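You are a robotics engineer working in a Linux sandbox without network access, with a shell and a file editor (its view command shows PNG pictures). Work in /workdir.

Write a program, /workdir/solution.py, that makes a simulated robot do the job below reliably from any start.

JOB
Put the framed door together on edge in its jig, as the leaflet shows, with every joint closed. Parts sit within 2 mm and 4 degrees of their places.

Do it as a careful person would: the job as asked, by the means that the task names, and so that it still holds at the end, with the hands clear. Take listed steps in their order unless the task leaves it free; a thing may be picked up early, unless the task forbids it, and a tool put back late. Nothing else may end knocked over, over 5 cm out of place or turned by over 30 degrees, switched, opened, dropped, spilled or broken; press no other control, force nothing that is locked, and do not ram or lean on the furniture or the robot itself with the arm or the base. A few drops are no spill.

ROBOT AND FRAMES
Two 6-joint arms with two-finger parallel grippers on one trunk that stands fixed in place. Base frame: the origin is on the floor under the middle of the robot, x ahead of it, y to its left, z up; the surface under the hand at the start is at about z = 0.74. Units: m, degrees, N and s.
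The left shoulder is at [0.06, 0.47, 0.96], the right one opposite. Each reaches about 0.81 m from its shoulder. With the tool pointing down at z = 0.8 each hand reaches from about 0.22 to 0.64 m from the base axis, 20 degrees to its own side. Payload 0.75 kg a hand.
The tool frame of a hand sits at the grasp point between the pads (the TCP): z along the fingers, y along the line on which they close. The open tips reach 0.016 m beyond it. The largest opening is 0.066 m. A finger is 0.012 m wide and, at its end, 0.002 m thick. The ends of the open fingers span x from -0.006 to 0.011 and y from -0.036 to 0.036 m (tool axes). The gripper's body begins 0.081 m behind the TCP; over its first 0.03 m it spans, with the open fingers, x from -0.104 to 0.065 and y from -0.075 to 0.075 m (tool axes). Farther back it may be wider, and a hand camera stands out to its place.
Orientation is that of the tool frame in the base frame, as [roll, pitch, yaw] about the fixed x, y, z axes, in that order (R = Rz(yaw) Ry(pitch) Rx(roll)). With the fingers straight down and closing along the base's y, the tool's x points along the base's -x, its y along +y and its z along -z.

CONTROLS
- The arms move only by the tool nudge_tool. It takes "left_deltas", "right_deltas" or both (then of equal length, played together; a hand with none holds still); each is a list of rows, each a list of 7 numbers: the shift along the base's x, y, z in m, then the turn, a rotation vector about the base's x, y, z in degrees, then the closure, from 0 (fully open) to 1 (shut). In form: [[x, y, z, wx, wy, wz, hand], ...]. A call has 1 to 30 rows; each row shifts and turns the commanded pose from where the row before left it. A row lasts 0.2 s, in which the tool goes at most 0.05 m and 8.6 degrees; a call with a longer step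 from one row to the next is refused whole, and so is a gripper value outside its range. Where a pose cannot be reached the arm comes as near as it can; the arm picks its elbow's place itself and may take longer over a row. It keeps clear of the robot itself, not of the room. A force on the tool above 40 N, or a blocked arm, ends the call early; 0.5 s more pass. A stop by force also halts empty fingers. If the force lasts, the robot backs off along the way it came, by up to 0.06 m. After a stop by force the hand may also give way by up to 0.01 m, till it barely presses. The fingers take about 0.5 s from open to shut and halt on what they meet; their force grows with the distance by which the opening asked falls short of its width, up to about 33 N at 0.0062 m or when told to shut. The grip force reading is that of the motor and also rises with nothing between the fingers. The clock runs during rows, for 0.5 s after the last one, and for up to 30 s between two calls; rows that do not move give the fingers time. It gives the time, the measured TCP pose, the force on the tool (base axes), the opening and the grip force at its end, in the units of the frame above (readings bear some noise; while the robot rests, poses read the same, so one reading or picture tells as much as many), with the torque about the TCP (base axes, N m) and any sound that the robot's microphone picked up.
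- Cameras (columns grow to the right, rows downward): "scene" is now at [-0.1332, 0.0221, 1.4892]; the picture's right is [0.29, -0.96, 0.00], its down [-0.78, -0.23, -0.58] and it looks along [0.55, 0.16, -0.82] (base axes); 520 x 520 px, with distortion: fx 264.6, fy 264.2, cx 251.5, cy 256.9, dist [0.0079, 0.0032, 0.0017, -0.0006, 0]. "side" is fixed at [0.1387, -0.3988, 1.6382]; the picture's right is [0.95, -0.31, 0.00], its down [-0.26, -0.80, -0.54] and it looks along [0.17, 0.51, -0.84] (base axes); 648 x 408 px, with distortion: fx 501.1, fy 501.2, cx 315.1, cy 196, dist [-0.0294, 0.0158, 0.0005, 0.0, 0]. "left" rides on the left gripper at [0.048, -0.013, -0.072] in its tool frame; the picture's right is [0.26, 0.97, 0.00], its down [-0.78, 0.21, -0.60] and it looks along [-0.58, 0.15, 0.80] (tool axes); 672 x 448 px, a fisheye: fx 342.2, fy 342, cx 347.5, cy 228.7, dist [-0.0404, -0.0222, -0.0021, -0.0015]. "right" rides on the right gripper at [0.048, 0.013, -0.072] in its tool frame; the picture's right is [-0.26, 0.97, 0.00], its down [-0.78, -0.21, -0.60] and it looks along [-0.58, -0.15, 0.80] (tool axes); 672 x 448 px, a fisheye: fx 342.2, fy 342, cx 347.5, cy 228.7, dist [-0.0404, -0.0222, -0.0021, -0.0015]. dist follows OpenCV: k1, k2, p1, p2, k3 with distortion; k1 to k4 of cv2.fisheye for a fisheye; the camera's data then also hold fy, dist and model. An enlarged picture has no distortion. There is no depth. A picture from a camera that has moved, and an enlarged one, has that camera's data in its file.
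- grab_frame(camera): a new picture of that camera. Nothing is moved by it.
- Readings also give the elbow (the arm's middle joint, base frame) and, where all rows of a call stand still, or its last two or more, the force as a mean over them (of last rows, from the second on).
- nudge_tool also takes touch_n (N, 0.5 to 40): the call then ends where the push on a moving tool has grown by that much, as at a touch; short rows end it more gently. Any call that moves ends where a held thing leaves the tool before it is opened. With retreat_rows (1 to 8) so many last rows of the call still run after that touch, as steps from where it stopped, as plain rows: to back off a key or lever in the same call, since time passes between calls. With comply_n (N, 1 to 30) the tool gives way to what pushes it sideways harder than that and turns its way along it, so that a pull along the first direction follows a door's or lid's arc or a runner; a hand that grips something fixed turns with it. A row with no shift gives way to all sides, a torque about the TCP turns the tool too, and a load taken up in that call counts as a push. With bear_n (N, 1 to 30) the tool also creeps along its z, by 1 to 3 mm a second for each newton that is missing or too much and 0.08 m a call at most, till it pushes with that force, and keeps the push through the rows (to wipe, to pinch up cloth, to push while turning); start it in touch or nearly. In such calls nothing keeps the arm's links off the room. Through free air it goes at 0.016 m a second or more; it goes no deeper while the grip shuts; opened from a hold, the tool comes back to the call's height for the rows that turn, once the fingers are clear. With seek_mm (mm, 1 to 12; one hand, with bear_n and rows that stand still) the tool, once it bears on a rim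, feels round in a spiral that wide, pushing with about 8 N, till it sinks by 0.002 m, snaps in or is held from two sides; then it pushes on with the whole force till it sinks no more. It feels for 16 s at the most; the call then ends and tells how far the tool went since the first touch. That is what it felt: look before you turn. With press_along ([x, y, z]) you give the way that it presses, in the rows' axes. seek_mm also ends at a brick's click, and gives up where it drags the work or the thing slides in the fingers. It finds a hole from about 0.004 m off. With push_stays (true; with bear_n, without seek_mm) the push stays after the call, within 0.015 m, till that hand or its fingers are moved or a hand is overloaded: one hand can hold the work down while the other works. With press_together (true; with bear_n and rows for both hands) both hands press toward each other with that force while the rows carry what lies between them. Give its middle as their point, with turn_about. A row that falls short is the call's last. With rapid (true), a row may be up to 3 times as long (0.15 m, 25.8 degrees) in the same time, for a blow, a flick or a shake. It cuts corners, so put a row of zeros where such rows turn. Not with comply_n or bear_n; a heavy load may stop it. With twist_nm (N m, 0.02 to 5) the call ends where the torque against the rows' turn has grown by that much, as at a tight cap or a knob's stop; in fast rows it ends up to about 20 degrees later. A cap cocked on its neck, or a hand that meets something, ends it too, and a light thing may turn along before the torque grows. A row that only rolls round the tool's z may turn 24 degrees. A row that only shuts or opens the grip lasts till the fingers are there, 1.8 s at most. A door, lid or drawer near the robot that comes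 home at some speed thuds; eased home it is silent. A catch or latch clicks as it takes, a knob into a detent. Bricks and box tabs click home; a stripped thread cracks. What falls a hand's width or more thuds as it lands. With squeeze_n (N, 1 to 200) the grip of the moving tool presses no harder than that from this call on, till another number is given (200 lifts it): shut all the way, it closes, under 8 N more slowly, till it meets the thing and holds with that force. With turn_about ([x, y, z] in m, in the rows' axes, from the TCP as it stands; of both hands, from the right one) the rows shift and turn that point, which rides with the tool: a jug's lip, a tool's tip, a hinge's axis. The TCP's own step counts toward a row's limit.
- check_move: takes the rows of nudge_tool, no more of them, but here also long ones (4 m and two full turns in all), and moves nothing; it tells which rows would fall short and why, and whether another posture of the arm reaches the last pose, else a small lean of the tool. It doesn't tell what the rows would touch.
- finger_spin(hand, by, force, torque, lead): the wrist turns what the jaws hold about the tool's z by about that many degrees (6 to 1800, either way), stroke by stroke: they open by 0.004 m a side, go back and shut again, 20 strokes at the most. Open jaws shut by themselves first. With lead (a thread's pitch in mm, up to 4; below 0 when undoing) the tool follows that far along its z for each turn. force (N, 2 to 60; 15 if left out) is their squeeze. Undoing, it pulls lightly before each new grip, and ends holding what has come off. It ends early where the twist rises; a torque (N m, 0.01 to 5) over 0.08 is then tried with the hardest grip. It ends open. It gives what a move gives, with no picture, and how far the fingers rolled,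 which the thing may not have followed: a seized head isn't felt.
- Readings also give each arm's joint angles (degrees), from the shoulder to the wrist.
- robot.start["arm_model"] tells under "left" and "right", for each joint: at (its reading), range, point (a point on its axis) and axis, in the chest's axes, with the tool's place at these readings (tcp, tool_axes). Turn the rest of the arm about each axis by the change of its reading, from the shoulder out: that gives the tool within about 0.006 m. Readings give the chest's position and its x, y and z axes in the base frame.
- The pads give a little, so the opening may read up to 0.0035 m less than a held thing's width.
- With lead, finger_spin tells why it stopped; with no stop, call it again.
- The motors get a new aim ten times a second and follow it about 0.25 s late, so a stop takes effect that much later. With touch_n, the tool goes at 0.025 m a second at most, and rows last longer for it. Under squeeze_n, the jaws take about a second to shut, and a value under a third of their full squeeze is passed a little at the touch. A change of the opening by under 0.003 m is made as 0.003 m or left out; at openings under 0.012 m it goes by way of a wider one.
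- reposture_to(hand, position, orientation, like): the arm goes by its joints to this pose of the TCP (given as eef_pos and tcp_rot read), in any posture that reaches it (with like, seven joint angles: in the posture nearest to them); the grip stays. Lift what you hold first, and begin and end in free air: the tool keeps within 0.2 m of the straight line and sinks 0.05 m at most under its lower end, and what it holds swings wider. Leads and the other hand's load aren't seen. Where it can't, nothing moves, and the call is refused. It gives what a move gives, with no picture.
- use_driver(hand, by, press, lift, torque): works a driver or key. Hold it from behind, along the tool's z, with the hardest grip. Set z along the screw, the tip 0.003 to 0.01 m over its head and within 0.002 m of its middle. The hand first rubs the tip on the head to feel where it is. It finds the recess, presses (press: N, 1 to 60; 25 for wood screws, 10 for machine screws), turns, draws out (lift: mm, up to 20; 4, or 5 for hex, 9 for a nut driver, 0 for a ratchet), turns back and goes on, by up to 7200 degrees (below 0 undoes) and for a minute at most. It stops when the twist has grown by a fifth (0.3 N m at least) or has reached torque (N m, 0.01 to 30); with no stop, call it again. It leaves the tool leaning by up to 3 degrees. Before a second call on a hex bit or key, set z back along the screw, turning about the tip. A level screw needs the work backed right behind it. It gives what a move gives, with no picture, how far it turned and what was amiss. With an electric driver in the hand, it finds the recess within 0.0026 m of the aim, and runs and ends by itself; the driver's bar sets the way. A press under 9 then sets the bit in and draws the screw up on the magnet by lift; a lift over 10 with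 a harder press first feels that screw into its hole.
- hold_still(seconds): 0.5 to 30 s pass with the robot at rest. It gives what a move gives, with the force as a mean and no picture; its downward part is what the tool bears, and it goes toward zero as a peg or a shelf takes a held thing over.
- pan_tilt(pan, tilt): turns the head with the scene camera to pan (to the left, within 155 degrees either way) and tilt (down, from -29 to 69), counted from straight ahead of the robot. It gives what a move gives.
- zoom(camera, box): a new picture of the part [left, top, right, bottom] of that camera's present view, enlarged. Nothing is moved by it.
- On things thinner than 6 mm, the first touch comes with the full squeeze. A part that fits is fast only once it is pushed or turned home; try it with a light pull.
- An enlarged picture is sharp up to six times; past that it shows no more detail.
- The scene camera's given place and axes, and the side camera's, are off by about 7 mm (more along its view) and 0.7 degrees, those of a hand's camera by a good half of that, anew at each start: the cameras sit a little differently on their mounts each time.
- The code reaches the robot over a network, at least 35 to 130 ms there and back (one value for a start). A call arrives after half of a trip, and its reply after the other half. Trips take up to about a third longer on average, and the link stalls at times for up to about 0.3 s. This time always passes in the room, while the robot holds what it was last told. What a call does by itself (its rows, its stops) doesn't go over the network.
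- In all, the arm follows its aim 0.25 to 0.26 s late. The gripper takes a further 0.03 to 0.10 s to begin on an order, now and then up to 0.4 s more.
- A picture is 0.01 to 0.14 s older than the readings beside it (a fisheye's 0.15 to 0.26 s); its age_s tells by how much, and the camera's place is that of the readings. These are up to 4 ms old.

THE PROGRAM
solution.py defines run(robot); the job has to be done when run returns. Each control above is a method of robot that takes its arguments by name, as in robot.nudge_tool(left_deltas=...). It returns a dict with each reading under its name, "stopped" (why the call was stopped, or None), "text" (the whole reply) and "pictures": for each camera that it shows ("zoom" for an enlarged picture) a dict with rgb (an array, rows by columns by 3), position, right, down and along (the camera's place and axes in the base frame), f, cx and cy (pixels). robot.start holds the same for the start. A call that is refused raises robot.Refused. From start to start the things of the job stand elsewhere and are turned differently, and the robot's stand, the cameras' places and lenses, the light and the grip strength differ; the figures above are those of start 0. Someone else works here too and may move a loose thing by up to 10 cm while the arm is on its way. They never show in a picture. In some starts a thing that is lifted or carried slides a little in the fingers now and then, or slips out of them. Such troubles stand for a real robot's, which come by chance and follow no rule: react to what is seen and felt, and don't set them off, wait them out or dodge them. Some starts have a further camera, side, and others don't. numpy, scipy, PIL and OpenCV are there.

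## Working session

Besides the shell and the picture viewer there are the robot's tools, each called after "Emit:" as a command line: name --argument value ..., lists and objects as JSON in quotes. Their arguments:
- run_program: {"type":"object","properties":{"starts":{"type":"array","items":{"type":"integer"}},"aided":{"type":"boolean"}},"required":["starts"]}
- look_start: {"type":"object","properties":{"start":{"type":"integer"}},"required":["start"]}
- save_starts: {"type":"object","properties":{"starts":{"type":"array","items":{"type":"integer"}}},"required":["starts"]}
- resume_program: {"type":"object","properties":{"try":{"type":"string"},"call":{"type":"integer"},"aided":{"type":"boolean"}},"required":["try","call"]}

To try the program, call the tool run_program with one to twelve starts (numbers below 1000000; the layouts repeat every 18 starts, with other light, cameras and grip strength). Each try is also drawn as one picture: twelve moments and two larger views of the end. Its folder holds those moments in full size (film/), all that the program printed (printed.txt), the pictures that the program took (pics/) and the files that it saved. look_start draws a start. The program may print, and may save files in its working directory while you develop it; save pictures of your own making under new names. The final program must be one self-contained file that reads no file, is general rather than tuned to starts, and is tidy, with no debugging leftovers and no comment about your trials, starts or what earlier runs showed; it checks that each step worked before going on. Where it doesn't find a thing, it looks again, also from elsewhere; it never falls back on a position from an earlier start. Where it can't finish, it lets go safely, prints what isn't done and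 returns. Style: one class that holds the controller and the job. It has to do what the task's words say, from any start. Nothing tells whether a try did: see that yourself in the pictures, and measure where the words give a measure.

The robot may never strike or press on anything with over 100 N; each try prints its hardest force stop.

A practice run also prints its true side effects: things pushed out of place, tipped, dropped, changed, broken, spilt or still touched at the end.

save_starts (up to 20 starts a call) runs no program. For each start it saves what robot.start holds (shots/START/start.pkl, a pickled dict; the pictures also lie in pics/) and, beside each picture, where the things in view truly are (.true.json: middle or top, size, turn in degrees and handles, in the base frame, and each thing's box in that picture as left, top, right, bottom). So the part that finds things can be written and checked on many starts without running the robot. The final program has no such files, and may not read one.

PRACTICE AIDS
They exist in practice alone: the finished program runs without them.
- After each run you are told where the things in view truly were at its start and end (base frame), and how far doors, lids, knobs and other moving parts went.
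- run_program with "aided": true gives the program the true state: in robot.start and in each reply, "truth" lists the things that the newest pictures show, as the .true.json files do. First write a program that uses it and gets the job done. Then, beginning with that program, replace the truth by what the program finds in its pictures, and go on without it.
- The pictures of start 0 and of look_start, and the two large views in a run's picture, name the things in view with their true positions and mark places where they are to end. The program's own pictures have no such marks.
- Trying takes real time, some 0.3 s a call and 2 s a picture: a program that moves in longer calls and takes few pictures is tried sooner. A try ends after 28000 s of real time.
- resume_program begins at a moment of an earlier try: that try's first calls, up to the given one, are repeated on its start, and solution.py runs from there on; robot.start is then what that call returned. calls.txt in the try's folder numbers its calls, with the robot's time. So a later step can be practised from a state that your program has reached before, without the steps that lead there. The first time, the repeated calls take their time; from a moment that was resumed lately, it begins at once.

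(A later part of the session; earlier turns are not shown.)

```bash
cd /workdir && cat src/d_things* src/e_fit* src/f_search* src/g_grasps*
```

```text
# ---------------------------------------------------------------- the things and the robot's own shape

def board_boxes():
    """The board with its holders and fences, about the middle of its top: x along it, y away from the robot."""
    boxes = [box((-350, 350), (-170, 170), (-18, 0), BOARD)]
    for end in (-1, 1):
        boxes.append(box((-100, 100), (50 + 41 * end, 50 + 52.6 * end), (0, 10), WOOD))
        boxes.append(box((166 * end, 177.6 * end), (25, 75), (0, 10), WOOD))
        for side in (-1, 1):
            boxes.append(box((-275 + 4 * side, -275 + 15.6 * side), (50 + 58 * end, 50 + 82 * end), (0, 16), WOOD))
            for middle in (-175, 175):
                boxes.append(box((middle + 88 * end, middle + 112 * end), (-100 + 10.5 * side, -100 + 22 * side),
                                 (0, 16), WOOD))
    return boxes


def rail_boxes():
    """An upright rail with its groove toward x."""
    boxes = [box((-25, 12), (-9.5, 9.5), (-48, 48), BLUE)]
    for side in (-1, 1):
        boxes.append(box((-25, 25), (3.3 * side, 9.5 * side), (-48, 48), BLUE))
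        boxes.append(box((-18.5, 12), (-2.9, 2.9), (48 * side, 60 * side), WOOD))
    return boxes


STILE = shape(trough(296, 19, 50, 284, 6.6, 13, BLUE))
RAIL = shape(rail_boxes())
FORMS = {"board": shape(board_boxes()), "jig": shape(trough(330, 80, 35, 297.2, 20.2, 20, WOOD)),
         "lower stile": STILE, "first rail": RAIL, "second rail": RAIL,
         "panel": shape([box((-110.5, 110.5), (-3, 3), (-60, 60), BLUE)]), "upper stile": STILE}
PARTS = list(FORMS)[2:]
WOOD_DENSITY = 600
RAILS = ("first rail", "second rail")
# Where the board has places for the things, in its own frame.
HOMES = {"board": pose(), "jig": pose((0, 0.05, 0.0175)), "lower stile": pose((-0.175, -0.1, 0.025)),
         "first rail": pose((0.222, 0.06, 0.0095), turn(90 * DEG * X)),
         "second rail": pose((0.307, 0.06, 0.0095), turn(90 * DEG * X)),
         "panel": pose((-0.275, 0.05, 0.06), turn(90 * DEG * Z)),
         "upper stile": pose((0.175, -0.1, 0.025), turn(np.pi * X))}

# The table, and the room behind the board where the leaflet stands.
TABLE = shape([box((-700, 700), (-350, 500), (-60, -18), BOARD)])
BACKDROP = shape([box((-400, 400), (235, 500), (-18, 260), OTHER)])

# A finger in the tool's frame, from its inner face outward: (z from, z to, x from, x to, thickness).
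FINGER_SLICES = ((6, 16.5, -7.5, 11.5, 5), (-6, 6, -10, 13, 8), (-20, -6, -14, 16, 11), (-36, -20, -19, 20, 15),
                 (-55, -36, -25, 25, 20), (-82, -55, -28, 28, 26))
FINGERS = [shape([box((a, b), (0, side * thick), (low, high), OTHER) for low, high, a, b, thick in FINGER_SLICES])
           for side in (-1, 1)]
PALM = shape([box((-28, 28), (-76, 76), (-116, -80), OTHER), box((-32, 32), (-35, 35), (-225, -116), OTHER),
              box((-106, -28), (-27, 27), (-150, -88), OTHER), box((28, 68), (-27, 27), (-98, -66), OTHER)])
LINK = shape([box((-25, 325), (-42, 42), (-35, 35), OTHER)])
STAND = shape([box((-400, 198), (-600, 600), (-180, -155), OTHER)])


# ---------------------------------------------------------------- fitting the things to pictures

# A pose expected within a spread (a covariance in the base's axes), alone or riding on a parent's pose.
Belief = namedtuple("Belief", "mean spread parent", defaults=[None])


def within(*sizes):
    """The covariance of shifts (mm) along x, y, z and turns (degrees) about them."""
    return np.diag((np.array(sizes) * np.repeat([MM, DEG], 3)) ** 2)


LOOSE = within(2, 2, 2, 1.5, 1.5, 1)


def gather_edges(views, poses, names, reach, spacing):
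    """The edges of the named things that should show in the views, with the pictures' edges near them."""
    found = []
    for view in views:
        pieces = seen_in(view, poses)
        for name in names:
            edges = visible_edges(view, poses[view.camera], FORMS[name], poses[name], pieces, spacing)
            if len(edges.local):
                find_edges(view, edges, reach)
                edges.view, edges.name = view, name
                found.append(edges)
    return found


def rough_fit(views, poses, names, key, spread, reach=24):
    """Moves a camera, or the named things together with one of them, to where their edges suit the views best."""
    found, slopes = gather_edges(views, poses, names, reach, 14), []
    levers = {name: levered(poses[name][:3, 3] - poses[key][:3, 3]) for name in (names if key in names else [key])}
    for edges in found:
        _, with_body, with_eye = edge_motion(edges.view, poses[edges.view.camera], poses[edges.name], edges)
        slopes.append(with_body @ levers[edges.name] if key in names else with_eye)
    if found:
        step = best_step(np.concatenate([e.offsets for e in found]), np.concatenate([e.merits for e in found]),
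                         np.concatenate(slopes), np.linalg.cholesky(spread), reach)
        poses.update({name: moved(poses[name], lever @ step) for name, lever in levers.items()})


def fine_fit(views, poses, names, beliefs, spacing=6):
    """Fits all poses that have a belief to the views together. Tells how well each thing's edges were found."""
    slot = {key: slice(6 * index, 6 * index + 6) for index, key in enumerate(beliefs)}
    found = gather_edges(views, poses, names, 8, spacing)
    for blur in (3, 3, 2, 2, 1.3, 1.3, 1, 0.8, 0.8):
        slopes, misses = [], []
        for key, prior in beliefs.items():
            slope, mean = np.zeros((6, 6 * len(slot))), prior.mean
            slope[:, slot[key]] = np.eye(6)
            if prior.parent:
                mean = poses[prior.parent] @ mean
                slope[:, slot[prior.parent]] = -levered(mean[:3, 3] - poses[prior.parent][:3, 3])
            scale = np.linalg.inv(np.linalg.cholesky(prior.spread))
            slopes.append(scale @ slope)
            misses.append(scale @ step_between(poses[key], mean))
        for edges in found:
            camera = edges.view.camera
            moved_by, with_body, with_eye = edge_motion(edges.view, poses[camera], poses[edges.name], edges)
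            edges.miss, edges.weight = match(edges.offsets, edges.merits, moved_by, blur)
            slope = np.zeros((len(moved_by), 6 * len(slot)))
            for key, block in ((edges.name, with_body), (camera, with_eye)):
                if key in slot:
                    slope[:, slot[key]] = block
            scale = np.sqrt(edges.weight / (1 + edges.crowd / 5))
            slopes.append(slope * scale[:, None])
            misses.append(edges.miss * scale)
        slopes, misses = np.concatenate(slopes), np.concatenate(misses)
        spread = np.linalg.inv(slopes.T @ slopes)
        step = spread @ slopes.T @ misses
        for key in slot:
            poses[key] = moved(poses[key], step[slot[key]])
    fit = SimpleNamespace(spread={key: spread[slot[key], slot[key]] for key in slot}, hits=Counter(), counts=Counter())
    fit.edges = found  # DEV
    for edges in found:
        hit = (np.abs(edges.miss) < 1.2) & (edges.weight > 0.03)
        for key, hits in ((edges.name, hit), (edges.view.camera, hit), ((edges.name, "ends"), hit[edges.short])):
            fit.hits[key] += hits.sum()
            fit.counts[key] += len(hits)
    return fit


def agreement(fit, key):
    """The share of a thing's or camera's edge points that lie on edges of the pictures; a thing's ends must, too."""
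    return min(fit.hits[key] / (fit.counts[key] + 5), (fit.hits[key, "ends"] + 12) / (fit.counts[key, "ends"] + 6))


def merit(fit, name):
    """The edge points of a thing that were found, less something for those that weren't."""
    return sum(weight * (1.6 * fit.hits[key] - 0.6 * fit.counts[key]) for key, weight in ((name, 1), ((name, "ends"), 2)))


def fit_one(views, poses, name, frame, spread):
    """Fits one thing to the views from a guess."""
    poses = {**poses, name: frame}
    rough_fit(views, poses, [name], name, spread)
    for _ in range(2):
        fit = fine_fit(views, poses, [name], {name: Belief(frame, spread)})
    return SimpleNamespace(frame=poses[name], agreement=agreement(fit, name), merit=merit(fit, name), count=fit.counts[name])


# ---------------------------------------------------------------- searching whole pictures

def all_pixels(view, stride):
    return np.stack(np.meshgrid(*[np.arange(0, size, stride) for size in view.size]), -1).astype(float)


def local_contrast(tone, scale):
    return np.clip(cv2.GaussianBlur(tone, (0, 0), 1.2 * scale) - cv2.GaussianBlur(tone, (0, 0), 7 * scale), -0.3, 0.3)


def search_board(view, eye):
    """Likely poses of the board, best first: where the parts and the jig stand out from it as they should."""
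    guess = pose(WORK_MIDDLE, turn(-90 * DEG * Z))
    pixels = all_pixels(view, 2)
    rays = pixel_rays(view, eye, pixels.reshape(-1, 2))
    distance, paint, normal = cast(solids([(FORMS[name], guess @ HOMES[name]) for name in FORMS]), eye[:3, 3], rays)
    drawn = expected_tones(np.where(paint, paint, BOARD), np.where(paint[:, None], normal, Z))
    wanted = local_contrast(drawn.reshape(pixels.shape), 0.5).reshape(-1, 2) * (0.6, 1) * (paint[:, None] > 0)
    chances = np.abs(wanted).sum(1)
    picked = np.random.default_rng(0).choice(len(rays), 250, p=chances / chances.sum())
    points = carry(inverse(guess), eye[:3, 3] + rays[picked] * distance[picked, None])
    field = local_contrast(tones(view.image), 1)
    offsets = np.arange(-0.2, 0.2, 0.008)
    places = WORK_MIDDLE + np.array([(x, 1.4 * y, 0) for x in offsets for y in offsets])
    found = []
    for yaw in range(-130, -49, 2):
        axes = turn(yaw * DEG * Z)
        score = (look_up(field, project(view, eye, places[:, None] + points @ axes.T)[0]) * unit(wanted[picked])).sum((1, 2))
        found.append((score.max(), pose(places[score.argmax()], axes)))
    return [frame for _, frame in sorted(found, key=lambda entry: -entry[0])[:3]]


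def drawn(view, pieces, eye):
    """The distance and paint of what should show at each pixel."""
    pixels = all_pixels(view, 3)
    distance, paint, _ = cast(pieces, eye[:3, 3], pixel_rays(view, eye, pixels.reshape(-1, 2)))
    return [cv2.resize(layer.reshape(pixels.shape[:2]).astype(np.float32), view.size, interpolation=cv2.INTER_NEAREST)
            for layer in (distance, paint)]


def blue_field(view, paint):
    """How much each pixel looks like a part (1), being bluer and darker than the board, or like wood (-1)."""
    tone = tones(view.image) @ (-0.3, 1)
    wood = np.median(tone[paint == BOARD]) if np.any(paint == BOARD) else -2.45
    return np.clip((tone - wood - 0.5) / 0.15, -1, 1)


def stray_blue(view, poses):
    """The blue field, but 0 where something known may hide a part, and on the leaflet with its drawings."""
    paint = drawn(view, seen_in(view, poses, (BACKDROP, poses["board"])), poses[view.camera])[1]
    field = blue_field(view, paint)
    field = np.where((paint == 0) & (field > 0), 0.5 * field, field)
    known = cv2.dilate(np.isin(paint, (BLUE, OTHER)).astype(np.uint8), np.ones((7, 7)))
    return np.pad(np.where(known, 0, field)[1:-1, 1:-1], 1).astype(np.float32)


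def bare_share(views, poses, name):
    """The share of the pixels that a part should fill in which wood shows instead."""
    bare = []
    for view in views:
        eye = poses[view.camera]
        distance, paint = drawn(view, seen_in(view, poses), eye)
        own = (paint == BLUE) & (drawn(view, solids([(FORMS[name], poses[name])]), eye)[0] < distance + 0.1 * MM)
        bare += list(blue_field(view, paint)[cv2.erode(own.astype(np.uint8), np.ones((7, 7))) > 0] < 0)
    return np.sum(bare) / (len(bare) + 100)


def corners_of(form):
    return np.array(list(itertools.product((-1, 1), repeat=3))) * form.body


def search_part(views, poses, name, random):
    """Likely poses of a part, best first: where it covers the most stray blue and the least wood in the views."""
    form, board = FORMS[name], poses["board"]
    points = np.r_[corners_of(form), np.clip(random.normal(size=(70, 3)), -1, 1) * (form.body - MM)]
    faces = np.prod(form.body) / form.body
    fields = [stray_blue(view, poses) for view in views]

    def score(places, turns):
        axes = turns.as_matrix()
        spots = places[:, None] + points @ axes.transpose(0, 2, 1)
        on_board = carry(inverse(board), spots)
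        ground = np.where((np.abs(on_board[..., :2]) < FORMS["board"].half[:2]).all(-1), 0, -18 * MM)
        gap = (on_board[..., 2] - ground).min(1)
        total = np.minimum(gap, 0) / 0.02 - np.maximum(gap, 0) / 0.5
        for view, field in zip(views, fields):
            eye = poses[view.camera]
            area = np.abs(np.einsum("ni,nij->nj", unit(places - eye[:3, 3]), axes)) @ faces / faces.max()
            total += area * look_up(field, project(view, eye, spots)[0]).mean(1)
        return total

    seeds = []
    for view, field in zip(views, fields):
        eye = poses[view.camera]
        rays = pixel_rays(view, eye, np.argwhere(field > 0.3)[:, ::-1])
        rays = random.permutation(rays[rays[:, 2] < -0.1])
        heights = board[2, 3] + random.choice([0.01, 0.025, 0.04, 0.06, 0.1], (len(rays), 1))
        places = eye[:3, 3] + rays * ((heights - eye[2, 3]) / rays[:, 2:])
        seeds.append(places[(np.abs(carry(inverse(board), places)[:, :2]) < (0.45, 0.26)).all(1)][:3000])
    if not sum(map(len, seeds)):
        return []
    places = random.choice(np.concatenate(seeds), 20000)
    sides = 90 * DEG * np.array([0 * X, X, X, Y])[random.integers(4, size=len(places))]
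    turns = Rotation.from_rotvec(random.uniform(0, np.pi, (len(places), 1)) * Z) * Rotation.from_rotvec(sides)
    scores = score(places, turns)
    best = np.argsort(-scores)[:250]
    places, turns, scores = places[best], turns[best], scores[best]
    for size in np.geomspace(10 * MM, 0.8 * MM, 90):
        new_places = places + random.normal(size=places.shape) * size * random.random((len(places), 1))
        new_turns = turns * Rotation.from_rotvec(random.normal(size=places.shape) * size * faces.min() / faces
                                                 / np.sort(form.body)[1] * random.random((len(places), 1)))
        new_scores = score(new_places, new_turns)
        better = new_scores > scores
        places[better], scores[better] = new_places[better], new_scores[better]
        turns = Rotation.from_quat(np.where(better[:, None], new_turns.as_quat(), turns.as_quat()))
    found = []
    for index in np.argsort(-scores)[:150]:
        frame = pose(places[index], turns[int(index)].as_matrix())
        if scores[index] > 0.1 and all(apart(form, frame, other) > 10 * MM for other in found):
            found.append(frame)
    return found[:6]


def apart(form, first, second):
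    """How far the corners of a part in one pose are from the nearest ones in another."""
    corners = corners_of(form)
    return np.linalg.norm(carry(first, corners)[:, None] - carry(second, corners), axis=-1).min(1).max()


def laid_flat(form, frame, board):
    """The nearest pose in which a part rests on the board with one face."""
    face = np.abs(frame[2, :3]).argmax()
    up = frame[:3, face] * np.sign(frame[2, face])
    axes = turn(unit(np.cross(up, Z)) * np.arccos(min(up[2], 1))) @ frame[:3, :3]
    return pose((*frame[:2, 3], board[2, 3] + form.half[face]), axes)


def flips(name):
    """The half turns after which a part fills the same room, but has its groove elsewhere."""
    axes = (X,) if FORMS[name] is STILE else (Z,) if FORMS[name] is RAIL else ()
    return [np.eye(4)] + [pose(axes=turn(np.pi * axis)) for axis in axes]


def twins(name):
    """The half turns after which a part is just as it was."""
    axes = (Z,) if FORMS[name] is STILE else (X,) if FORMS[name] is RAIL else (X, Y, Z)
    return [np.eye(4)] + [pose(axes=turn(np.pi * axis)) for axis in axes]


def nearest_twin(name, frame, other):
    """Of the poses that are all one to a part, the one turned most like another."""
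    return max(frame @ twins(name), key=lambda twin: np.trace(twin[:3, :3].T @ other[:3, :3]))


# ---------------------------------------------------------------- grasps and joints

PAD = np.array([2.5, 0, 8]) * MM


def grasps_of(form):
    """All ways to pinch a part: tool poses in its frame, their widths, and how poorly the pads lie on it."""
    half, frames, widths, flaws = form.body, [], [], []
    for closing in np.flatnonzero(half < 0.028):
        first, second = (axis for axis in range(3) if axis != closing)
        spans = [np.linspace(-1, 1, 2 * int(half[axis] / (2 * MM + half[axis] / 22)) + 1) * (half[axis] - 2 * MM)
                 for axis in (first, second)]
        spots = np.zeros((len(spans[0]) * len(spans[1]), 3))
        spots[:, [first, second]] = list(itertools.product(*spans))
        for angle, sign in itertools.product(np.arange(0, 360, 7.5) * DEG, (-1, 1)):
            ahead, across = np.cos(angle) * np.eye(3)[first] + np.sin(angle) * np.eye(3)[second], sign * np.eye(3)[closing]
            axes = np.c_[np.cross(across, ahead), across, ahead]
            depth = ((half + spots * np.sign(ahead)) / np.maximum(np.abs(ahead), 1e-6))[:, [first, second]].min(1)
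            edge = (half - np.abs(spots + 5 * MM * ahead))[:, [first, second]].min(1)
            good = (depth > 7 * MM) & (depth < 0.042) & (edge > 2 * MM)
            frames += [pose(spot - axes @ PAD, axes) for spot in spots[good]]
            widths += [2 * half[closing]] * good.sum()
            flaws += list(np.maximum(0.02 - depth[good], 0) / 0.008 + np.maximum(0.01 - edge[good], 0) / 0.008)
    return SimpleNamespace(frames=np.array(frames), widths=np.array(widths), flaws=np.array(flaws))


def opening_for(width):
    return min(width + 0.022, 0.066)


def hand_shapes(tool, width):
    return [(finger, tool @ pose(side * width / 2 * Y)) for finger, side in zip(FINGERS, (-1, 1))] + [(PALM, tool)]


def can_meet(giver, taker):
    """Whether two hands have room to hold a part at once, coming from different sides."""
    first, second = giver.grasp, taker.grasp
    if np.linalg.norm(carry(first, PAD) - carry(second, PAD)) < 0.03 or abs(first[:3, 2] @ second[:3, 2] + 0.15) > 0.65:
        return False
    return clearance(hand_shapes(second, opening_for(taker.width)), solids(hand_shapes(first, opening_for(giver.width)))) > 0.012


def backed_off(tool, distance):
    """The tool drawn back along its fingers and upward."""
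    return shifted(tool, distance * unit(0.6 * Z - tool[:3, 2]))


# How a part goes into the frame, one end first, in the frame's axes (x along the jig's slot, z up).
# stage: its step in the leaflet; on: what its place is measured from; height: of its middle over that thing's;
# lead: the corner that enters first, from the part's middle; depth: how far that sinks in all;
# inset: how far short of its place along x it enters; tilt: at that time.
Joint = namedtuple("Joint", "stage on height lead depth inset tilt")
RAIL_JOINT = Joint(3, "lower stile", 73 * MM, (18.5 * MM, -60 * MM), 12 * MM, 9 * MM, 8 * DEG)
JOINTS = {"lower stile": Joint(2, "jig", 22.5 * MM, (148 * MM, -25 * MM), 20 * MM, 9 * MM, 4 * DEG),
          "first rail": RAIL_JOINT, "second rail": RAIL_JOINT,
          "panel": Joint(4, "lower stile", 72 * MM, (110.5 * MM, -60 * MM), 109 * MM, 5 * MM, 8 * DEG),
          "upper stile": Joint(5, "lower stile", 146 * MM, (141.5 * MM, -25 * MM), 12 * MM, -6 * MM, 7 * DEG)}
RAIL_PLACE = 123 * MM
# How a hand brings a part to rest at a seat, from a pose above it; into the frame, with which end first and which way round.
Way = namedtuple("Way", "hand seat above cost end twin", defaults=[None, None])


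def seat_of(name, base, end):
    """A part's pose in the finished door; for a rail, at that end (1 or -1 along the base's x)."""
    if FORMS[name] is RAIL:
        return base @ pose((end * RAIL_PLACE, 0, JOINTS[name].height), turn(np.pi * (end > 0) * Z))
    return base @ pose(JOINTS[name].height * Z, turn(np.pi * (name == "upper stile") * X))


def against(name):
    """The inset at which a part bears lightly on the stop at its leading end."""
    return -np.sign(JOINTS[name].inset) * 2.5 * MM


def on_way_in(name, base, seat, end, height, inset, tilt):
    """The part's pose with its leading corner at a height over its last place, set back and tilted."""
    along, up = JOINTS[name].lead
    corner = seat[:3, 3] + base[:3, :3] @ (end * along, 0, up)
    return shifted(swung(seat, corner, end * tilt * base[:3, 1]), base[:3, :3] @ (-end * inset, 0, height))
```

```bash
cd /workdir && sed -n 1,330p src/m_class*
```

```text
# ---------------------------------------------------------------- the controller and the job

class Trouble(Exception):
    """A step didn't work; the job looks again and takes it up anew."""


class DoorBuilder:
    """Fits models of the things to the pictures, learns the arms' errors from them and builds the door."""

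    def __init__(self, robot):
        self.robot, self.reply = robot, robot.start
        self.lenses = robot.start["pictures"]
        self.poses, self.lost, self.set_in = {}, {}, set()
        self.head, self.groove_evidence, self.ready = None, Counter(), False
        self.stand = (STAND, pose(robot.start["chest position"]))
        self.random = np.random.default_rng(0)
        self.arms = {hand: self.new_arm(hand) for hand in HANDS}

    def new_arm(self, hand):
        """An arm with its errors still to be learnt: of six joint readings, its base and its camera's mount."""
        chain = arm_chain(self.reply, hand)
        joints = read_joints(chain, self.reply, hand)
        doubt = np.r_[np.array([2, 2, 2, 4, 3, 4]) * DEG, np.array([9, 9, 4]) * MM, np.array([1, 1, 2.5]) * MM, [0.4 * DEG] * 3]
        return SimpleNamespace(
            chain=chain, joints=joints, aim=joints, wanted=joints, way=np.zeros(6), width=0.066, closure=0.0,
            sag=np.zeros(6), slack=SLACK,
            mount=inverse(forward(chain, joints).tool) @ camera_pose(self.lenses[hand]), side=np.sign(chain.points[1, 1]),
            errors=np.zeros(15), doubt=np.diag(doubt ** 2), learnt_at=np.zeros(6), load=None, grip=None, first_grip=None)

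    # ------------------------------------------------------------ where the arms truly are

    def posture(self, hand, joints=None):
        arm = self.arms[hand]
        result = forward(arm.chain, (arm.joints if joints is None else joints) + arm.errors[:6])
        result.tool, result.points = shifted(result.tool, arm.errors[6:9]), result.points + arm.errors[6:9]
        return result

    def tool(self, hand):
        return self.posture(hand).tool

    def mount(self, hand):
        return moved(self.arms[hand].mount, self.arms[hand].errors[9:])

    def joints_for(self, hand, tool, spare=0):
        """The readings at which the tool truly has a pose; None unless all joints have that angle to spare."""
        arm = self.arms[hand]
        joints = backward(arm.chain, shifted(tool, -arm.errors[6:9]))
        if joints is None:
            return None
        joints = joints - arm.errors[:6]
        return joints if self.is_within_range(hand, joints, spare) else None

    def is_within_range(self, hand, joints, spare=0):
        """Whether the joints have an angle to spare, with the elbow and the wrist a little bent."""
        low, high = self.arms[hand].chain.limits
        least = np.maximum(low, np.array([-180, -180, 10, -180, 5, -180]) * DEG)
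        return np.min([joints - least, high - joints]) > spare + DEG

    def holder(self, name):
        return next((hand for hand, arm in self.arms.items() if arm.load == name), None)

    def bodies(self, hand, joints=None, width=None):
        """The arm's fingers, palm and links as (shape, pose) pairs."""
        arm = self.posture(hand, joints)
        placed = hand_shapes(arm.tool, self.arms[hand].width if width is None else width)
        for start, end in ((2, 4), (1, 2)):
            along = unit(arm.points[end] - arm.points[start])
            placed.append((LINK, pose(arm.points[start], np.c_[along, arm.axes[1], np.cross(along, arm.axes[1])])))
        return placed

    def camera_model(self, hand):
        """The pose that the hand's camera should have, how it moves with the arm's errors, and its spread."""
        arm = self.posture(hand)
        eye = arm.tool @ self.mount(hand)
        slopes = np.c_[np.c_[np.cross(arm.axes, eye[:3, 3] - arm.points), arm.axes].T, np.eye(6, 3),
                       np.kron(np.eye(2), arm.tool[:3, :3])]
        noise = np.diag(np.repeat([1.0 * MM, 0.2 * DEG], 3) ** 2)
        return eye, slopes, slopes @ self.arms[hand].doubt @ slopes.T + noise

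    def learn_arm(self, hand, fit):
        """Takes the fitted pose of the hand's camera into the arm's errors (a Kalman step), once in a posture."""
        arm = self.arms[hand]
        if agreement(fit, hand) < 0.5 or np.abs(arm.joints - arm.learnt_at).max() < 0.15 * DEG:
            return
        before, arm.learnt_at = arm.errors, arm.joints
        for _ in range(3):
            eye, slopes, expected = self.camera_model(hand)
            gain = arm.doubt @ slopes.T @ np.linalg.inv(expected + fit.spread[hand])
            arm.errors = before + gain @ (step_between(eye, self.poses[hand]) + slopes @ (arm.errors - before))
        drift = np.r_[[0.04 * DEG] * 6, [0.3 * MM] * 3, np.zeros(6)]
        arm.doubt = arm.doubt - gain @ slopes @ arm.doubt + np.diag(drift ** 2)

    # ------------------------------------------------------------ moving

    def take_reply(self, reply):
        self.reply = reply
        for hand, arm in self.arms.items():
            arm.joints, arm.width = read_joints(arm.chain, reply, hand), reply[hand + "_width"]
            if arm.load:
                self.poses[arm.load] = self.tool(hand) @ arm.grip
            if arm.load and arm.width < 2.5 * MM:
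                self.lost[arm.load], arm.load = laid_flat(FORMS[arm.load], self.poses.pop(arm.load), self.poses["board"]), None

    def lag(self, hand, joints, way=0):
        """How far from their aims the joints come to rest: weight bends them, and friction leaves them behind."""
        arm = self.arms[hand]
        load = 8 * WOOD_DENSITY * np.prod(FORMS[arm.load].body) if arm.load else 0
        moments = weight_moments(forward(arm.chain, joints), load)
        return arm.sag + SOFTNESS * moments - way * (arm.slack + GEAR_LOSS * np.abs(moments))

    def play(self, hand, path, rest=2, free=True):
        """Leads the arm through joint angles, one row each. It allows for the joints' lag,
        and learns about that from where moves through free air end."""
        arm, load = self.arms[hand], self.arms[hand].load
        states = [(arm.aim, arm.wanted, arm.way)]
        for joints in path:
            way = np.clip(states[-1][2] + (joints - states[-1][1]) / (0.15 * DEG), -1, 1)
            states.append((joints - self.lag(hand, joints, way), joints, way))
        states += states[-1:] * rest
        for first in range(0, len(states) - 1, 30):
            frames = [forward(arm.chain, aim).tool for aim, _, _ in states[first:first + 31]]
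            steps = [step_between(start, end) / np.repeat([1, DEG], 3) for start, end in zip(frames, frames[1:])]
            rows = [[*step.tolist(), arm.closure] for step in steps]
            self.take_reply(self.robot.nudge_tool(**{hand + "_deltas": rows}))
            arm.aim, arm.wanted, arm.way = states[first + len(rows)]
            if self.reply["stopped"]:
                arm.aim, arm.wanted, arm.way = arm.joints, arm.joints + self.lag(hand, arm.joints), np.zeros(6)
            if arm.load != load:
                raise Trouble(f"the {load} slipped out of the fingers")
            if self.reply["stopped"]:
                raise Trouble(f"the {hand} arm {self.reply['stopped']}")
        if free and path:
            miss = np.clip(arm.joints - arm.wanted, -2 * DEG, 2 * DEG)
            arm.sag = arm.sag + 0.3 * miss
            arm.slack = np.clip(arm.slack - 0.05 * miss * arm.way, 0, 1.5 * DEG)

    def spaced(self, hand, corners, pace):
        """Joint angles from the present aim through the corners, at most pace (m) a row, easing in and out."""
        arm = self.arms[hand]
        corners = np.array([arm.wanted, *corners])
        fine = np.concatenate([np.linspace(a, b, 4, endpoint=False) for a, b in zip(corners, corners[1:])] + [corners[-1:]])
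        frames = [forward(arm.chain, joints).tool for joints in fine]
        steps = np.array([step_between(start, end) for start, end in zip(frames, frames[1:])])
        sizes = [np.linalg.norm(steps[:, :3], axis=1), 0.3 * np.linalg.norm(steps[:, 3:], axis=1),
                 0.2 * np.abs(np.diff(fine, axis=0)).max(1)]
        way = np.r_[0, np.cumsum(np.max(sizes, axis=0) + 1e-9)]
        count = int(way[-1] / pace) + 1
        rates = np.minimum(np.minimum(np.arange(count + 2) + 1, count + 2 - np.arange(count + 2)), 3) if count > 3 else np.ones(count)
        marks = np.cumsum(rates) / np.sum(rates) * way[-1]
        return list(np.array([np.interp(marks, way, column) for column in fine.T]).T)

    def glide(self, hand, *tools, pace=0.012, free=True):
        """Moves the tool in straight lines through poses near by."""
        arm = self.arms[hand]
        start, corners = self.posture(hand, arm.wanted).tool, []
        for tool in tools:
            step = step_between(start, tool)
            count = int(max(np.linalg.norm(step[:3]) / 0.015, np.linalg.norm(step[3:]) / (5 * DEG))) + 1
            corners += [self.joints_for(hand, moved(start, step * (index + 1) / count)) for index in range(count)]
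            start = tool
        if any(joints is None for joints in corners):
            raise Trouble(f"the {hand} hand can't reach along its way")
        self.play(hand, self.spaced(hand, corners, pace), free=free)

    def settle(self, hand, tool, tolerance=1.5 * MM):
        """Aims anew, in free air, till the tool rests at a pose."""
        for _ in range(4):
            miss = step_between(self.tool(hand), tool)
            if np.linalg.norm(miss[:3]) < tolerance and np.linalg.norm(miss[3:]) < DEG:
                return
            self.glide(hand, tool)

    def things(self, *skip):
        """The things as (shape, pose) pairs; lost ones where they were last thought to be."""
        return [(FORMS[name], frame) for name, frame in {**self.lost, **self.poses}.items() if name in FORMS and name not in skip]

    def obstacles(self, hand, *skip):
        """All that the hand may run into: the things, the table, the leaflet's side of it and the other arm."""
        other, board = self.bodies(other_hand(hand)) if hand else [], self.poses["board"]
        return solids(self.things(*skip) + other + [(TABLE, board), (BACKDROP, board), self.stand])

    def room(self, hand, joints, pieces, width=None):
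        """The least distance of the arm and its load from the obstacles."""
        arm = self.arms[hand]
        placed = self.bodies(hand, joints, width)[:4]
        if arm.load:
            placed.append((FORMS[arm.load], self.posture(hand, joints).tool @ arm.grip))
        return clearance(placed, pieces)

    def least_room(self, hand, goal, pieces, margin):
        """The room that a way to the goal has to keep, as a function of the joints: less near ends that are tight."""
        tight = [(end, self.room(hand, end, pieces) - 2 * MM) for end in (self.arms[hand].wanted, goal)]
        return lambda joints: min(margin, *[least + 0.02 * np.abs(joints - end).max() for end, least in tight])

    def find_way(self, hand, goal, bow, limit):
        """The cost and joint angles of a free way to the goal: the direct one, bowed aside, and raised or lowered by
        a search. A load is kept low, where it comes to least harm if it slips. None if all cost over the limit."""
        arm, pieces = self.arms[hand], self.obstacles(hand, self.arms[hand].load)
        start, last = arm.wanted, int(np.abs(goal - arm.wanted).max() / (2.5 * DEG)) + 2
        line = [shifted(self.posture(hand, start + share * (goal - start)).tool, bow * np.sin(np.pi * share))
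                for share in np.linspace(0, 1, last + 1)]
        queue, done, least_room = [(0, 0, 0, 0, ())], {}, self.least_room(hand, goal, pieces, 0.01)
        while queue and queue[0][0] < limit:
            _, cost, index, level, way = heapq.heappop(queue)
            if (index, level) in done:
                continue
            tool = shifted(line[index], level * 0.01 * Z)
            joints = done[index, level] = self.joints_for(hand, tool) if way else start
            if joints is None or way and np.abs(joints - done[way[-1]]).max() > 15 * DEG:
                continue
            room = self.room(hand, joints, pieces)
            if room < least_room(joints):
                continue
            way += ((index, level),)
            if (index, level) == (last, 0):
                return cost, np.array([done[node] for node in way])
            price = 1 + (max(0.022 - room, 0) / 0.002) ** 2
            if arm.load:
                price += max(carry(tool @ arm.grip, corners_of(FORMS[arm.load]))[:, 2].min() - WORK_MIDDLE[2], 0) / 0.015
            for ahead, up in ((1, 0), (1, 1), (1, -1), (0, 1), (0, -1)):
                total = cost + np.hypot(ahead, up) * price
                if index + ahead <= last and abs(level + up) < 30:
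                    heapq.heappush(queue, (total + last - index - ahead, total, index + ahead, level + up, way))
        return None

    def detour(self, hand, goal):
        """Joint angles of a free way through two postures picked by chance, ever farther from its ends."""
        start, pieces = self.arms[hand].wanted, self.obstacles(hand, self.arms[hand].load)
        least_room = self.least_room(hand, goal, pieces, 0.02)
        for size in np.linspace(3, 30, 6000) * DEG:
            corners = [start, start + size * self.random.normal(size=6), goal + size * self.random.normal(size=6), goal]
            way = np.concatenate([[start]] + [np.linspace(a, b, int(np.abs(b - a).max() / (1.5 * DEG)) + 2)[1:]
                                              for a, b in zip(corners, corners[1:])])
            if all(self.is_within_range(hand, joints) for joints in corners[1:3]) and all(
                    self.room(hand, joints, pieces) > least_room(joints) for joints in way[1:]):
                return way
        raise Trouble(f"no free way for the {hand} arm")

    def travel(self, hand, tool):
        """Takes the tool to a pose by a way that keeps clear of everything."""
        arm, goal = self.arms[hand], self.joints_for(hand, tool)
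        if goal is None:
            raise Trouble(f"the {hand} hand can't reach where it should go")
        if np.abs(goal - arm.wanted).max() < DEG:
            return
        cost, way = np.inf, None
        for bow in [0 * X] + [size * side for size in (0.04, 0.09) for side in (X, -X, Y, -Y)]:
            cost, way = self.find_way(hand, goal, bow, 0.85 * cost) or (cost, way)
        if way is None:
            way = self.detour(hand, goal)
            self.note("  detour", len(way))  # DEV
        for _ in range(2):
            way[1:-1] = (way[:-2] + 2 * way[1:-1] + way[2:]) / 4
        self.play(hand, self.spaced(hand, way[1:], 0.02 if arm.load else 0.032))

    def parking(self, hand):
        """A pose out of the way from which the hand's camera sees the door from the side."""
        place = np.array([0.3, 0.5 * self.arms[hand].side, 1.06])
        jig = self.poses["jig"][:3, 3] if "jig" in self.poses else WORK_MIDDLE
        axes = turn(-45 * DEG * Y) @ DOWN
        return pose(place, turn(angle_about(Z, axes @ self.arms[hand].mount[:3, 2], jig - place) * Z) @ axes)

    def reposture(self, hand):
        """Parks an empty arm by its joints, after which its aim is known exactly."""
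        arm, tool = self.arms[hand], self.parking(hand)
        aim = backward(arm.chain, tool)
        like = np.zeros(7)
        like[arm.chain.used] = aim / DEG
        angles = Rotation.from_matrix(tool[:3, :3]).as_euler("xyz", degrees=True)
        self.take_reply(self.robot.reposture_to(hand=hand, position=tool[:3, 3].tolist(), orientation=angles.tolist(),
                                                like=like.tolist()))
        arm.aim, arm.wanted, arm.way = aim, aim + self.lag(hand, aim), np.zeros(6)

    def set_fingers(self, hand, width):
        self.arms[hand].closure = float(np.clip(1 - width / 0.066, 0, 1))
        self.play(hand, [], rest=4)

    # ------------------------------------------------------------ looking

    def snap(self, camera, focus=None, radius=0.1):
        """An enlarged picture of a ball of space, or the widest one that the camera gives."""
        lens = self.lenses[camera]
        size = np.array(lens["rgb"].shape[1::-1])
        middle, half = np.array([lens["cx"], lens["cy"]]), size.min() / 2
        if focus is not None:
            local = carry(inverse(self.poses[camera]), [focus])
            middle = lens_pixels(lens, local)[0]
            half = np.clip(lens["f"] * radius / np.linalg.norm(local), size.max() / 14, half)
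        corner = np.clip(middle - half, 0, size - 2 * half).astype(int)
        reply = self.robot.zoom(camera=camera, box=[*corner.tolist(), *(corner + int(2 * half)).tolist()])
        return make_view(camera, reply["pictures"]["zoom"], self.bodies("left") + self.bodies("right") + [self.stand])

    def known(self):
        return [name for name in FORMS if name in self.poses]

    def base(self, name):
        """The upright frame of what carries a part, with x the way of the jig's."""
        carrier = self.poses[JOINTS[name].on]
        along = unit(carrier[:3, 0] * (1, 1, 0)) * np.sign(carrier[:3, 0] @ self.poses["jig"][:3, 0])
        return pose(carrier[:3, 3], np.c_[along, np.cross(Z, along), Z])

    def end_of(self, name):
        """The end of the jig (1 or -1 along its x) to which a part is nearer."""
        return 1 if carry(inverse(self.poses["jig"]), self.poses[name][:3, 3])[0] > 0 else -1

    def seat(self, name):
        """The pose in the finished door that is nearest to a part's present one."""
        return nearest_twin(name, seat_of(name, self.base(name), self.end_of(name)), self.poses[name])

    def off_centre(self, name):
        """How far a part is from its place along the jig. The ends of the slot and of the lower stile's groove
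        bound that for what stands in them."""
        stile, part = carry(inverse(self.poses["jig"]), [self.poses[thing][:3, 3] for thing in ("lower stile", name)])[:, 0]
        off, end = part - stile, self.end_of(name)
        if name in RAILS:
            off = end * min(end * off - RAIL_PLACE, 0.5 * MM)
        return off + np.clip(stile, -0.6 * MM, 0.6 * MM)

    def is_covered(self, name):
        """Whether a part is in the door with a later one on it, which hides it and keeps it in place."""
        return name in self.set_in and any(JOINTS[other].stage > JOINTS[name].stage for other in self.set_in)

    def is_seated(self, name):
        """Whether all corners of a part are at their places in the door."""
        if name not in self.poses or self.holder(name) or JOINTS[name].on not in {"jig", *self.set_in}:
            return False
        corners = corners_of(FORMS[name])
        misses = (carry(self.poses[name], corners) - carry(self.seat(name), corners)) @ self.base(name)[:3, :3]
```

```bash
cd /workdir && sed -n 331,600p src/m_class*
```

```text
        if np.abs(misses).max() < 0.03:  # DEV
            self.note("  misfit", name, misses.mean(0) * 1e3, np.abs(misses).max(0) * 1e3, "off", round(self.off_centre(name) * 1e3, 2))  # DEV
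        return np.all(np.abs(misses).max(0) < (3.5 * MM, 7 * MM, 3 * MM)) and abs(self.off_centre(name)) < 2 * MM

    def expectation(self, name):
        """Where a thing should be, and how freely it may have moved. A part in the door may lean about its foot,
        but once the panel is in, the rails and the upper stile lean with that."""
        hand, frame, along_jig = self.holder(name), self.poses[name], np.kron(np.eye(2), self.poses["jig"][:3, :3])
        if hand:
            tool = self.tool(hand)
            axes = levered(frame[:3, 3] - carry(tool, PAD)) @ np.kron(np.eye(2), tool[:3, :3])
            spread = axes @ within(2, 0.4, 2, 0.5, 2.5, 0.5) @ axes.T
            return Belief(inverse(self.mount(hand)) @ self.arms[hand].grip, spread, hand)
        if name == "board":
            return Belief(frame, within(0.2, 0.2, 0.01, 0.002, 0.002, 0.03))
        if name == "jig":
            return Belief(frame, within(0.5, 0.5, 0.1, 0.05, 0.05, 0.2))
        if name in self.set_in and "panel" in self.set_in and name not in ("lower stile", "panel"):
            spread = along_jig @ within(1.5, 0.3, 0.6, 0.3, 0.6, 0.5) @ along_jig.T
            return Belief(inverse(self.seat("panel")) @ self.seat(name), spread, "panel")
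        if name in self.set_in:
            axes = levered(FORMS[name].half[2] * Z) @ along_jig
            return Belief(self.seat(name), axes @ within(1.5, 0.7, 0.6, 2, 0.5, 0.5) @ axes.T)
        flat = laid_flat(FORMS[name], frame, self.poses["board"])
        if apart(FORMS[name], frame, flat) < 2.5 * MM:
            return Belief(flat, within(1.5, 1.5, 0.3, 0.3, 0.3, 0.7))
        return Belief(frame, LOOSE)

    def find_camera(self, views, camera, mean, spread):
        """Finds a camera's pose from the things that stand still, with more tries the less it is known. Gives the fit."""
        still = [name for name in self.known() if not self.holder(name)]
        own = [view for view in views if view.camera == camera]
        step = np.minimum(np.sqrt(np.diag(spread)), np.repeat([7 * MM, 1.5 * DEG], 3))
        vague = np.sqrt(np.diag(spread))[3:].max() > 1.5 * DEG
        found = []
        for attempt in range(16 if vague else 3):
            poses = {**self.poses, camera: moved(mean, self.scatter(spread) * min(attempt, 1))}
            rough_fit(own, poses, still, camera, np.diag(step ** 2) if vague else 2 * spread, 36 if vague else 24)
            fit = fine_fit(own, poses, still, {camera: Belief(mean, 4 * spread)}, 10)
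            miss = step_between(mean, poses[camera])
            found.append((merit(fit, camera) - miss @ np.linalg.solve(spread, miss), fit, poses[camera]))
            if agreement(fit, camera) > 0.7:
                break
        _, fit, self.poses[camera] = max(found, key=lambda entry: entry[0])
        return fit

    def scatter(self, spread):
        return self.random.multivariate_normal(np.zeros(6), spread)

    def fit_all(self, views, beliefs):
        fine_fit(views, self.poses, self.known(), beliefs)
        return fine_fit(views, self.poses, self.known(), beliefs)

    def refit(self, views, name, spread):
        """The best of many fits of a part from poses scattered about the one that it was thought to have."""
        guesses = [moved(self.poses[name], self.scatter(20 * spread)) for _ in range(24)]
        return max((fit_one(views, self.poses, name, guess, 4 * spread) for guess in guesses), key=lambda found: found.merit)

    def hand_views(self, focus, radius):
        """Views of a ball of space from the hands, enlarged if it is far, in which the camera's pose can be told.
        Gives them, and where the arms' readings put the cameras."""
        views, beliefs = [], {}
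        for hand in HANDS:
            self.poses[hand], _, spread = self.camera_model(hand)
            beliefs[hand] = Belief(self.poses[hand], spread)
            near = np.linalg.norm(focus - self.poses[hand][:3, 3]) < 0.3
            view = self.snap(hand, None if near else focus, radius)
            if agreement(self.find_camera([view], hand, self.poses[hand], spread), hand) > 0.55 or near:
                views.append(view)
            else:
                self.poses[hand] = beliefs[hand].mean
        return views, beliefs

    def look_at(self, name):
        """Looks at a part from the head and the hands, brings all poses up to date and makes sure that
        the part, and the rails in the door, are as they were thought to be."""
        middle, holder = self.poses[name][:3, 3], self.holder(name)
        views, beliefs = self.hand_views(middle, 0.2)
        views.append(self.snap("scene", middle, max(np.linalg.norm(FORMS[name].half), 0.09) + 0.03))
        beliefs["scene"] = Belief(self.head, within(0.2, 0.2, 0.2, 0.02, 0.02, 0.02))
        beliefs.update({thing: self.expectation(thing) for thing in self.known()})
        self.poses.update({part: self.poses[prior.parent] @ prior.mean for part, prior in beliefs.items() if prior.parent})
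        for part in self.known()[2:]:
            if part == name or part in self.set_in and not beliefs[part].parent:
                riders = [rider for rider, prior in beliefs.items() if prior.parent == part]
                rough_fit(views, self.poses, [part, *riders], part, beliefs[part].spread + within(1, 1, 1, 0.2, 0.2, 0.2))
        fit = self.fit_all(views, beliefs)
        if agreement(fit, name) < 0.65 and fit.counts[name] > 30:
            fit = self.second_fit(views, beliefs, name, fit)
        for hand in HANDS:
            self.learn_arm(hand, fit)
        for rail in self.set_in.intersection(RAILS):
            if agreement(fit, rail) < 0.25 and fit.counts[rail] > 50:
                raise Trouble(f"the {rail} isn't where it should be")
        if agreement(fit, name) < 0.4:
            raise Trouble(f"the {name} isn't where it should be")
        flipped = self.groove_is_opposite(views, name)
        if flipped:
            self.poses[name] = self.poses[name] @ flips(name)[-1]
        if holder:
            self.hold(holder, name)
        if flipped:
            raise Trouble(f"the {name} has its groove on the other side")

    def second_fit(self, views, beliefs, name, first):
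        """Fits all things anew with a part that has shifted or turned, and keeps the better of the two fits."""
        holder, poses = self.holder(name), dict(self.poses)
        spread = beliefs[name].spread if holder else LOOSE
        frame = self.poses[name] = self.refit(views, name, spread).frame
        belief = Belief(inverse(self.poses[holder]) @ frame if holder else frame, spread, holder)
        second = self.fit_all(views, {**beliefs, name: belief})
        self.note("  rescue", round(agreement(first, name), 2), round(merit(first, name)), round(agreement(second, name), 2), round(merit(second, name)), step_between(poses[name], self.poses[name]) * U)  # DEV
        if merit(second, name) > max(merit(first, name), 0) and agreement(second, name) > max(agreement(first, name) + 0.05, 0.5):
            return second
        self.poses = poses
        return first

    def groove_is_opposite(self, views, name):
        """Weighs, with all earlier looks, whether a loose part has its groove on the side thought."""
        if name in self.set_in or len(flips(name)) == 1:
            return False
        first, second = (merit(fine_fit(views, {**self.poses, name: frame}, [name], {name: Belief(frame, within(*[0.2] * 6))}), name)
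                         for frame in self.poses[name] @ flips(name))
        evidence = self.groove_evidence[name] + first - second
        self.note("      groove", round(first - second))  # DEV
        self.groove_evidence[name] = evidence if evidence > -25 else -evidence
        return evidence <= -25

    def hand_view(self, hand, tool):
        """Takes the tool to a pose, looks from there and learns from where its camera proves to be."""
        self.travel(hand, tool)
        self.poses[hand], _, spread = self.camera_model(hand)
        view = self.snap(hand)
        if agreement(self.find_camera([view], hand, self.poses[hand], spread), hand) > 0.5:
            self.learn_arm(hand, self.fit_all([view], {hand: Belief(self.poses[hand], 4 * spread)}))
        return self.fixed(view)

    def fixed(self, view):
        """A view from a hand, made to keep its camera's pose when the hand moves on."""
        hand, view.camera = view.camera, (view.camera, len(self.poses))
        self.poses[view.camera] = self.poses[hand]
        return view

    def look_over(self, spot):
        """A view of a spot from an empty hand above it, from a side picked by chance; none if no hand gets there."""
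        for attempt in range(2000):
            hand = HANDS[int(spot[1] + self.random.normal() * attempt * MM < 0)]
            axes = turn(self.random.normal(size=3) * (0.4, 0.4, 0)) @ turn(self.random.uniform(-np.pi, np.pi) * Z) @ DOWN
            eye = pose(axes=axes) @ self.mount(hand)
            tool = pose(spot - (0.26 + attempt * 0.1 * MM) * eye[:3, 2] - eye[:3, 3], axes)
            joints = None if self.arms[hand].load or tool[2, 3] < WORK_MIDDLE[2] + 0.15 else self.joints_for(hand, tool, 10 * DEG)
            if joints is not None and self.room(hand, joints, self.obstacles(hand)) > 0.04:
                view = self.hand_view(hand, tool)
                self.travel(hand, self.parking(hand))
                return [view]
        return []

    def board_views(self):
        return [self.snap("scene", carry(self.poses["board"], (along, 0, 0.04)), 0.2) for along in (-0.24, 0, 0.24)]

    def side_views(self, radius):
        """Views of the door from the hands as they stand, once their errors are known."""
        if not self.ready:
            return []
        return [self.fixed(view) for view in self.hand_views(self.poses["jig"][:3, 3] + 0.06 * Z, radius)[0]]

    def find_board(self):
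        """Finds the board, and from it the true pose of the head's camera."""
        for pan, tilt in ((0, 50), (20, 45), (-20, 45)):
            self.take_reply(self.robot.pan_tilt(pan=pan, tilt=tilt))
            self.poses["scene"] = given = camera_pose(self.robot.grab_frame(camera="scene")["pictures"]["scene"])
            for board in search_board(self.snap("scene", WORK_MIDDLE, 0.62), given):
                self.poses.update({name: board @ HOMES[name] for name in FORMS}, scene=given)
                fit = self.find_camera(self.board_views(), "scene", given, within(9, 9, 7, 0.7, 0.7, 1.4))
                if agreement(fit, "scene") > 0.55:
                    step = step_between(self.poses["scene"], given) * (1, 1, 0, 0, 0, 1)
                    back = moved(self.poses["scene"], step) @ inverse(self.poses["scene"])
                    self.poses.update({name: back @ self.poses[name] for name in (*FORMS, "scene")})
                    self.head, self.lost = self.poses["scene"], {}
                    return
        self.poses = {}
        raise Trouble("the board with the jig isn't to be seen")

    def likeliest_pose(self, name, wide, views):
        """Searches wide views for a lost part and fits the finds to close ones. Of about equal fits it takes one
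        that lies flat on the board and is turned as the part last was."""
        form, found = FORMS[name], []
        for frame, flip in itertools.product(search_part(wide, self.poses, name, self.random), flips(name)):
            free = fit_one(views, self.poses, name, frame @ flip, within(5, 5, 4, 4, 4, 3))
            flat = fit_one(views, self.poses, name, laid_flat(form, frame @ flip, self.poses["board"]), within(5, 5, 0.3, 0.3, 0.3, 3))
            for fit in (free, flat):
                change = step_between(nearest_twin(name, self.lost[name], fit.frame), fit.frame)
                fit.flat = fit is flat
                fit.merit += 0.12 * abs(fit.merit) * fit.flat - 4 * np.linalg.norm(change[3:])
            found += [free, flat]
        return max(found, key=lambda fit: fit.merit, default=None)

    def search_for(self, name, views):
        """Searches for a lost part: from where the cameras are, and from the hands near by if that leaves doubt."""
        wide, close = [self.snap("scene", self.poses["board"][:3, 3], 0.5), *self.side_views(0.5)], []
        for looks in range(5 if self.ready else 1):
            best = self.likeliest_pose(name, wide + close, views + close)
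            self.note("search", name, looks, best and (round(best.agreement, 2), round(best.merit), best.count, best.flat, best.frame[:3, 3] * 1e3, best.frame[2, :3]))  # DEV
            if best and best.agreement > (0.7, 0.7, 0.6, 0.5, 0.5)[looks] and (best.flat or looks > 1):
                self.poses[name], self.groove_evidence[name] = best.frame, 0
                del self.lost[name]
                return
            if self.ready:
                anywhere = carry(self.poses["board"], self.random.uniform(-1, 1, 3) * FORMS["board"].half * 0.7)
                close += self.look_over(best.frame[:3, 3] if best and best.agreement > 0.3 else anywhere)

    def check_on(self, name, views):
        """Follows a part that no hand holds to where it is now, or notes it as lost."""
        found = fit_one(views, self.poses, name, self.poses[name], self.expectation(name).spread)
        if found.agreement < 0.6 and found.count > 30 and not self.is_covered(name):
            other = self.refit(views, name, LOOSE)
            self.note("  refit", name, round(found.agreement, 2), round(found.merit), round(other.agreement, 2), round(other.merit), step_between(found.frame, other.frame) * U)  # DEV
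            found = other if other.merit > max(found.merit, 0) + 25 else found
        self.note("  survey", name, round(found.agreement, 2), found.count, "bare", round(bare_share(views, {**self.poses, name: found.frame}, name), 2))  # DEV
        hidden = name in self.set_in or found.count <= 30 and any(arm.load for arm in self.arms.values())
        if found.agreement > 0.55 and found.count > 15 and bare_share(views, {**self.poses, name: found.frame}, name) < 0.3:
            self.poses[name] = found.frame
        elif bare_share(views, self.poses, name) > 0.3 or not hidden:
            self.lost[name] = self.poses.pop(name)
            self.set_in = {part for part in self.set_in if JOINTS[part].stage <= JOINTS[name].stage} - {name}

    def survey(self):
        """Checks where the parts are, searches for those that have moved, and notes which ones sit in the door."""
        views = self.board_views() + self.side_views(0.25)
        for name in self.known()[2:]:
            if not self.holder(name):
                self.check_on(name, views)
        for name in sorted(self.lost, key=lambda name: -np.prod(np.sort(FORMS[name].half)[1:])):
            self.search_for(name, views)
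        self.set_in = set(filter(self.is_covered, PARTS))
        for name in PARTS:
            if self.is_seated(name):
                self.set_in.add(name)

    def learn_hand(self, hand):
        """Shows the board to the hand's camera from several postures."""
        side, jig = self.arms[hand].side, self.poses["jig"][:3, 3]
        shoulder = self.arms[hand].chain.points[1]
        middle = shoulder + unit((jig - shoulder) * (1, 1, 0)) * 0.42
        for height, yaw, lean in ((1.04, -20, 5), (1.0, -90, 20), (0.98, 30, 30), (0.97, -70, 0)):
            axes = turn(lean * DEG * unit(np.cross(jig - shoulder, Z))) @ turn(side * yaw * DEG * Z) @ DOWN
            if self.joints_for(hand, pose((*middle[:2], height), axes)) is not None:
                self.hand_view(hand, pose((*middle[:2], height), axes))
        self.travel(hand, self.parking(hand))

    def get_ready(self):
        for hand in HANDS:
            self.reposture(hand)
        self.find_board()
        self.survey()
        for hand in HANDS:
            self.learn_hand(hand)
        self.ready = True
```

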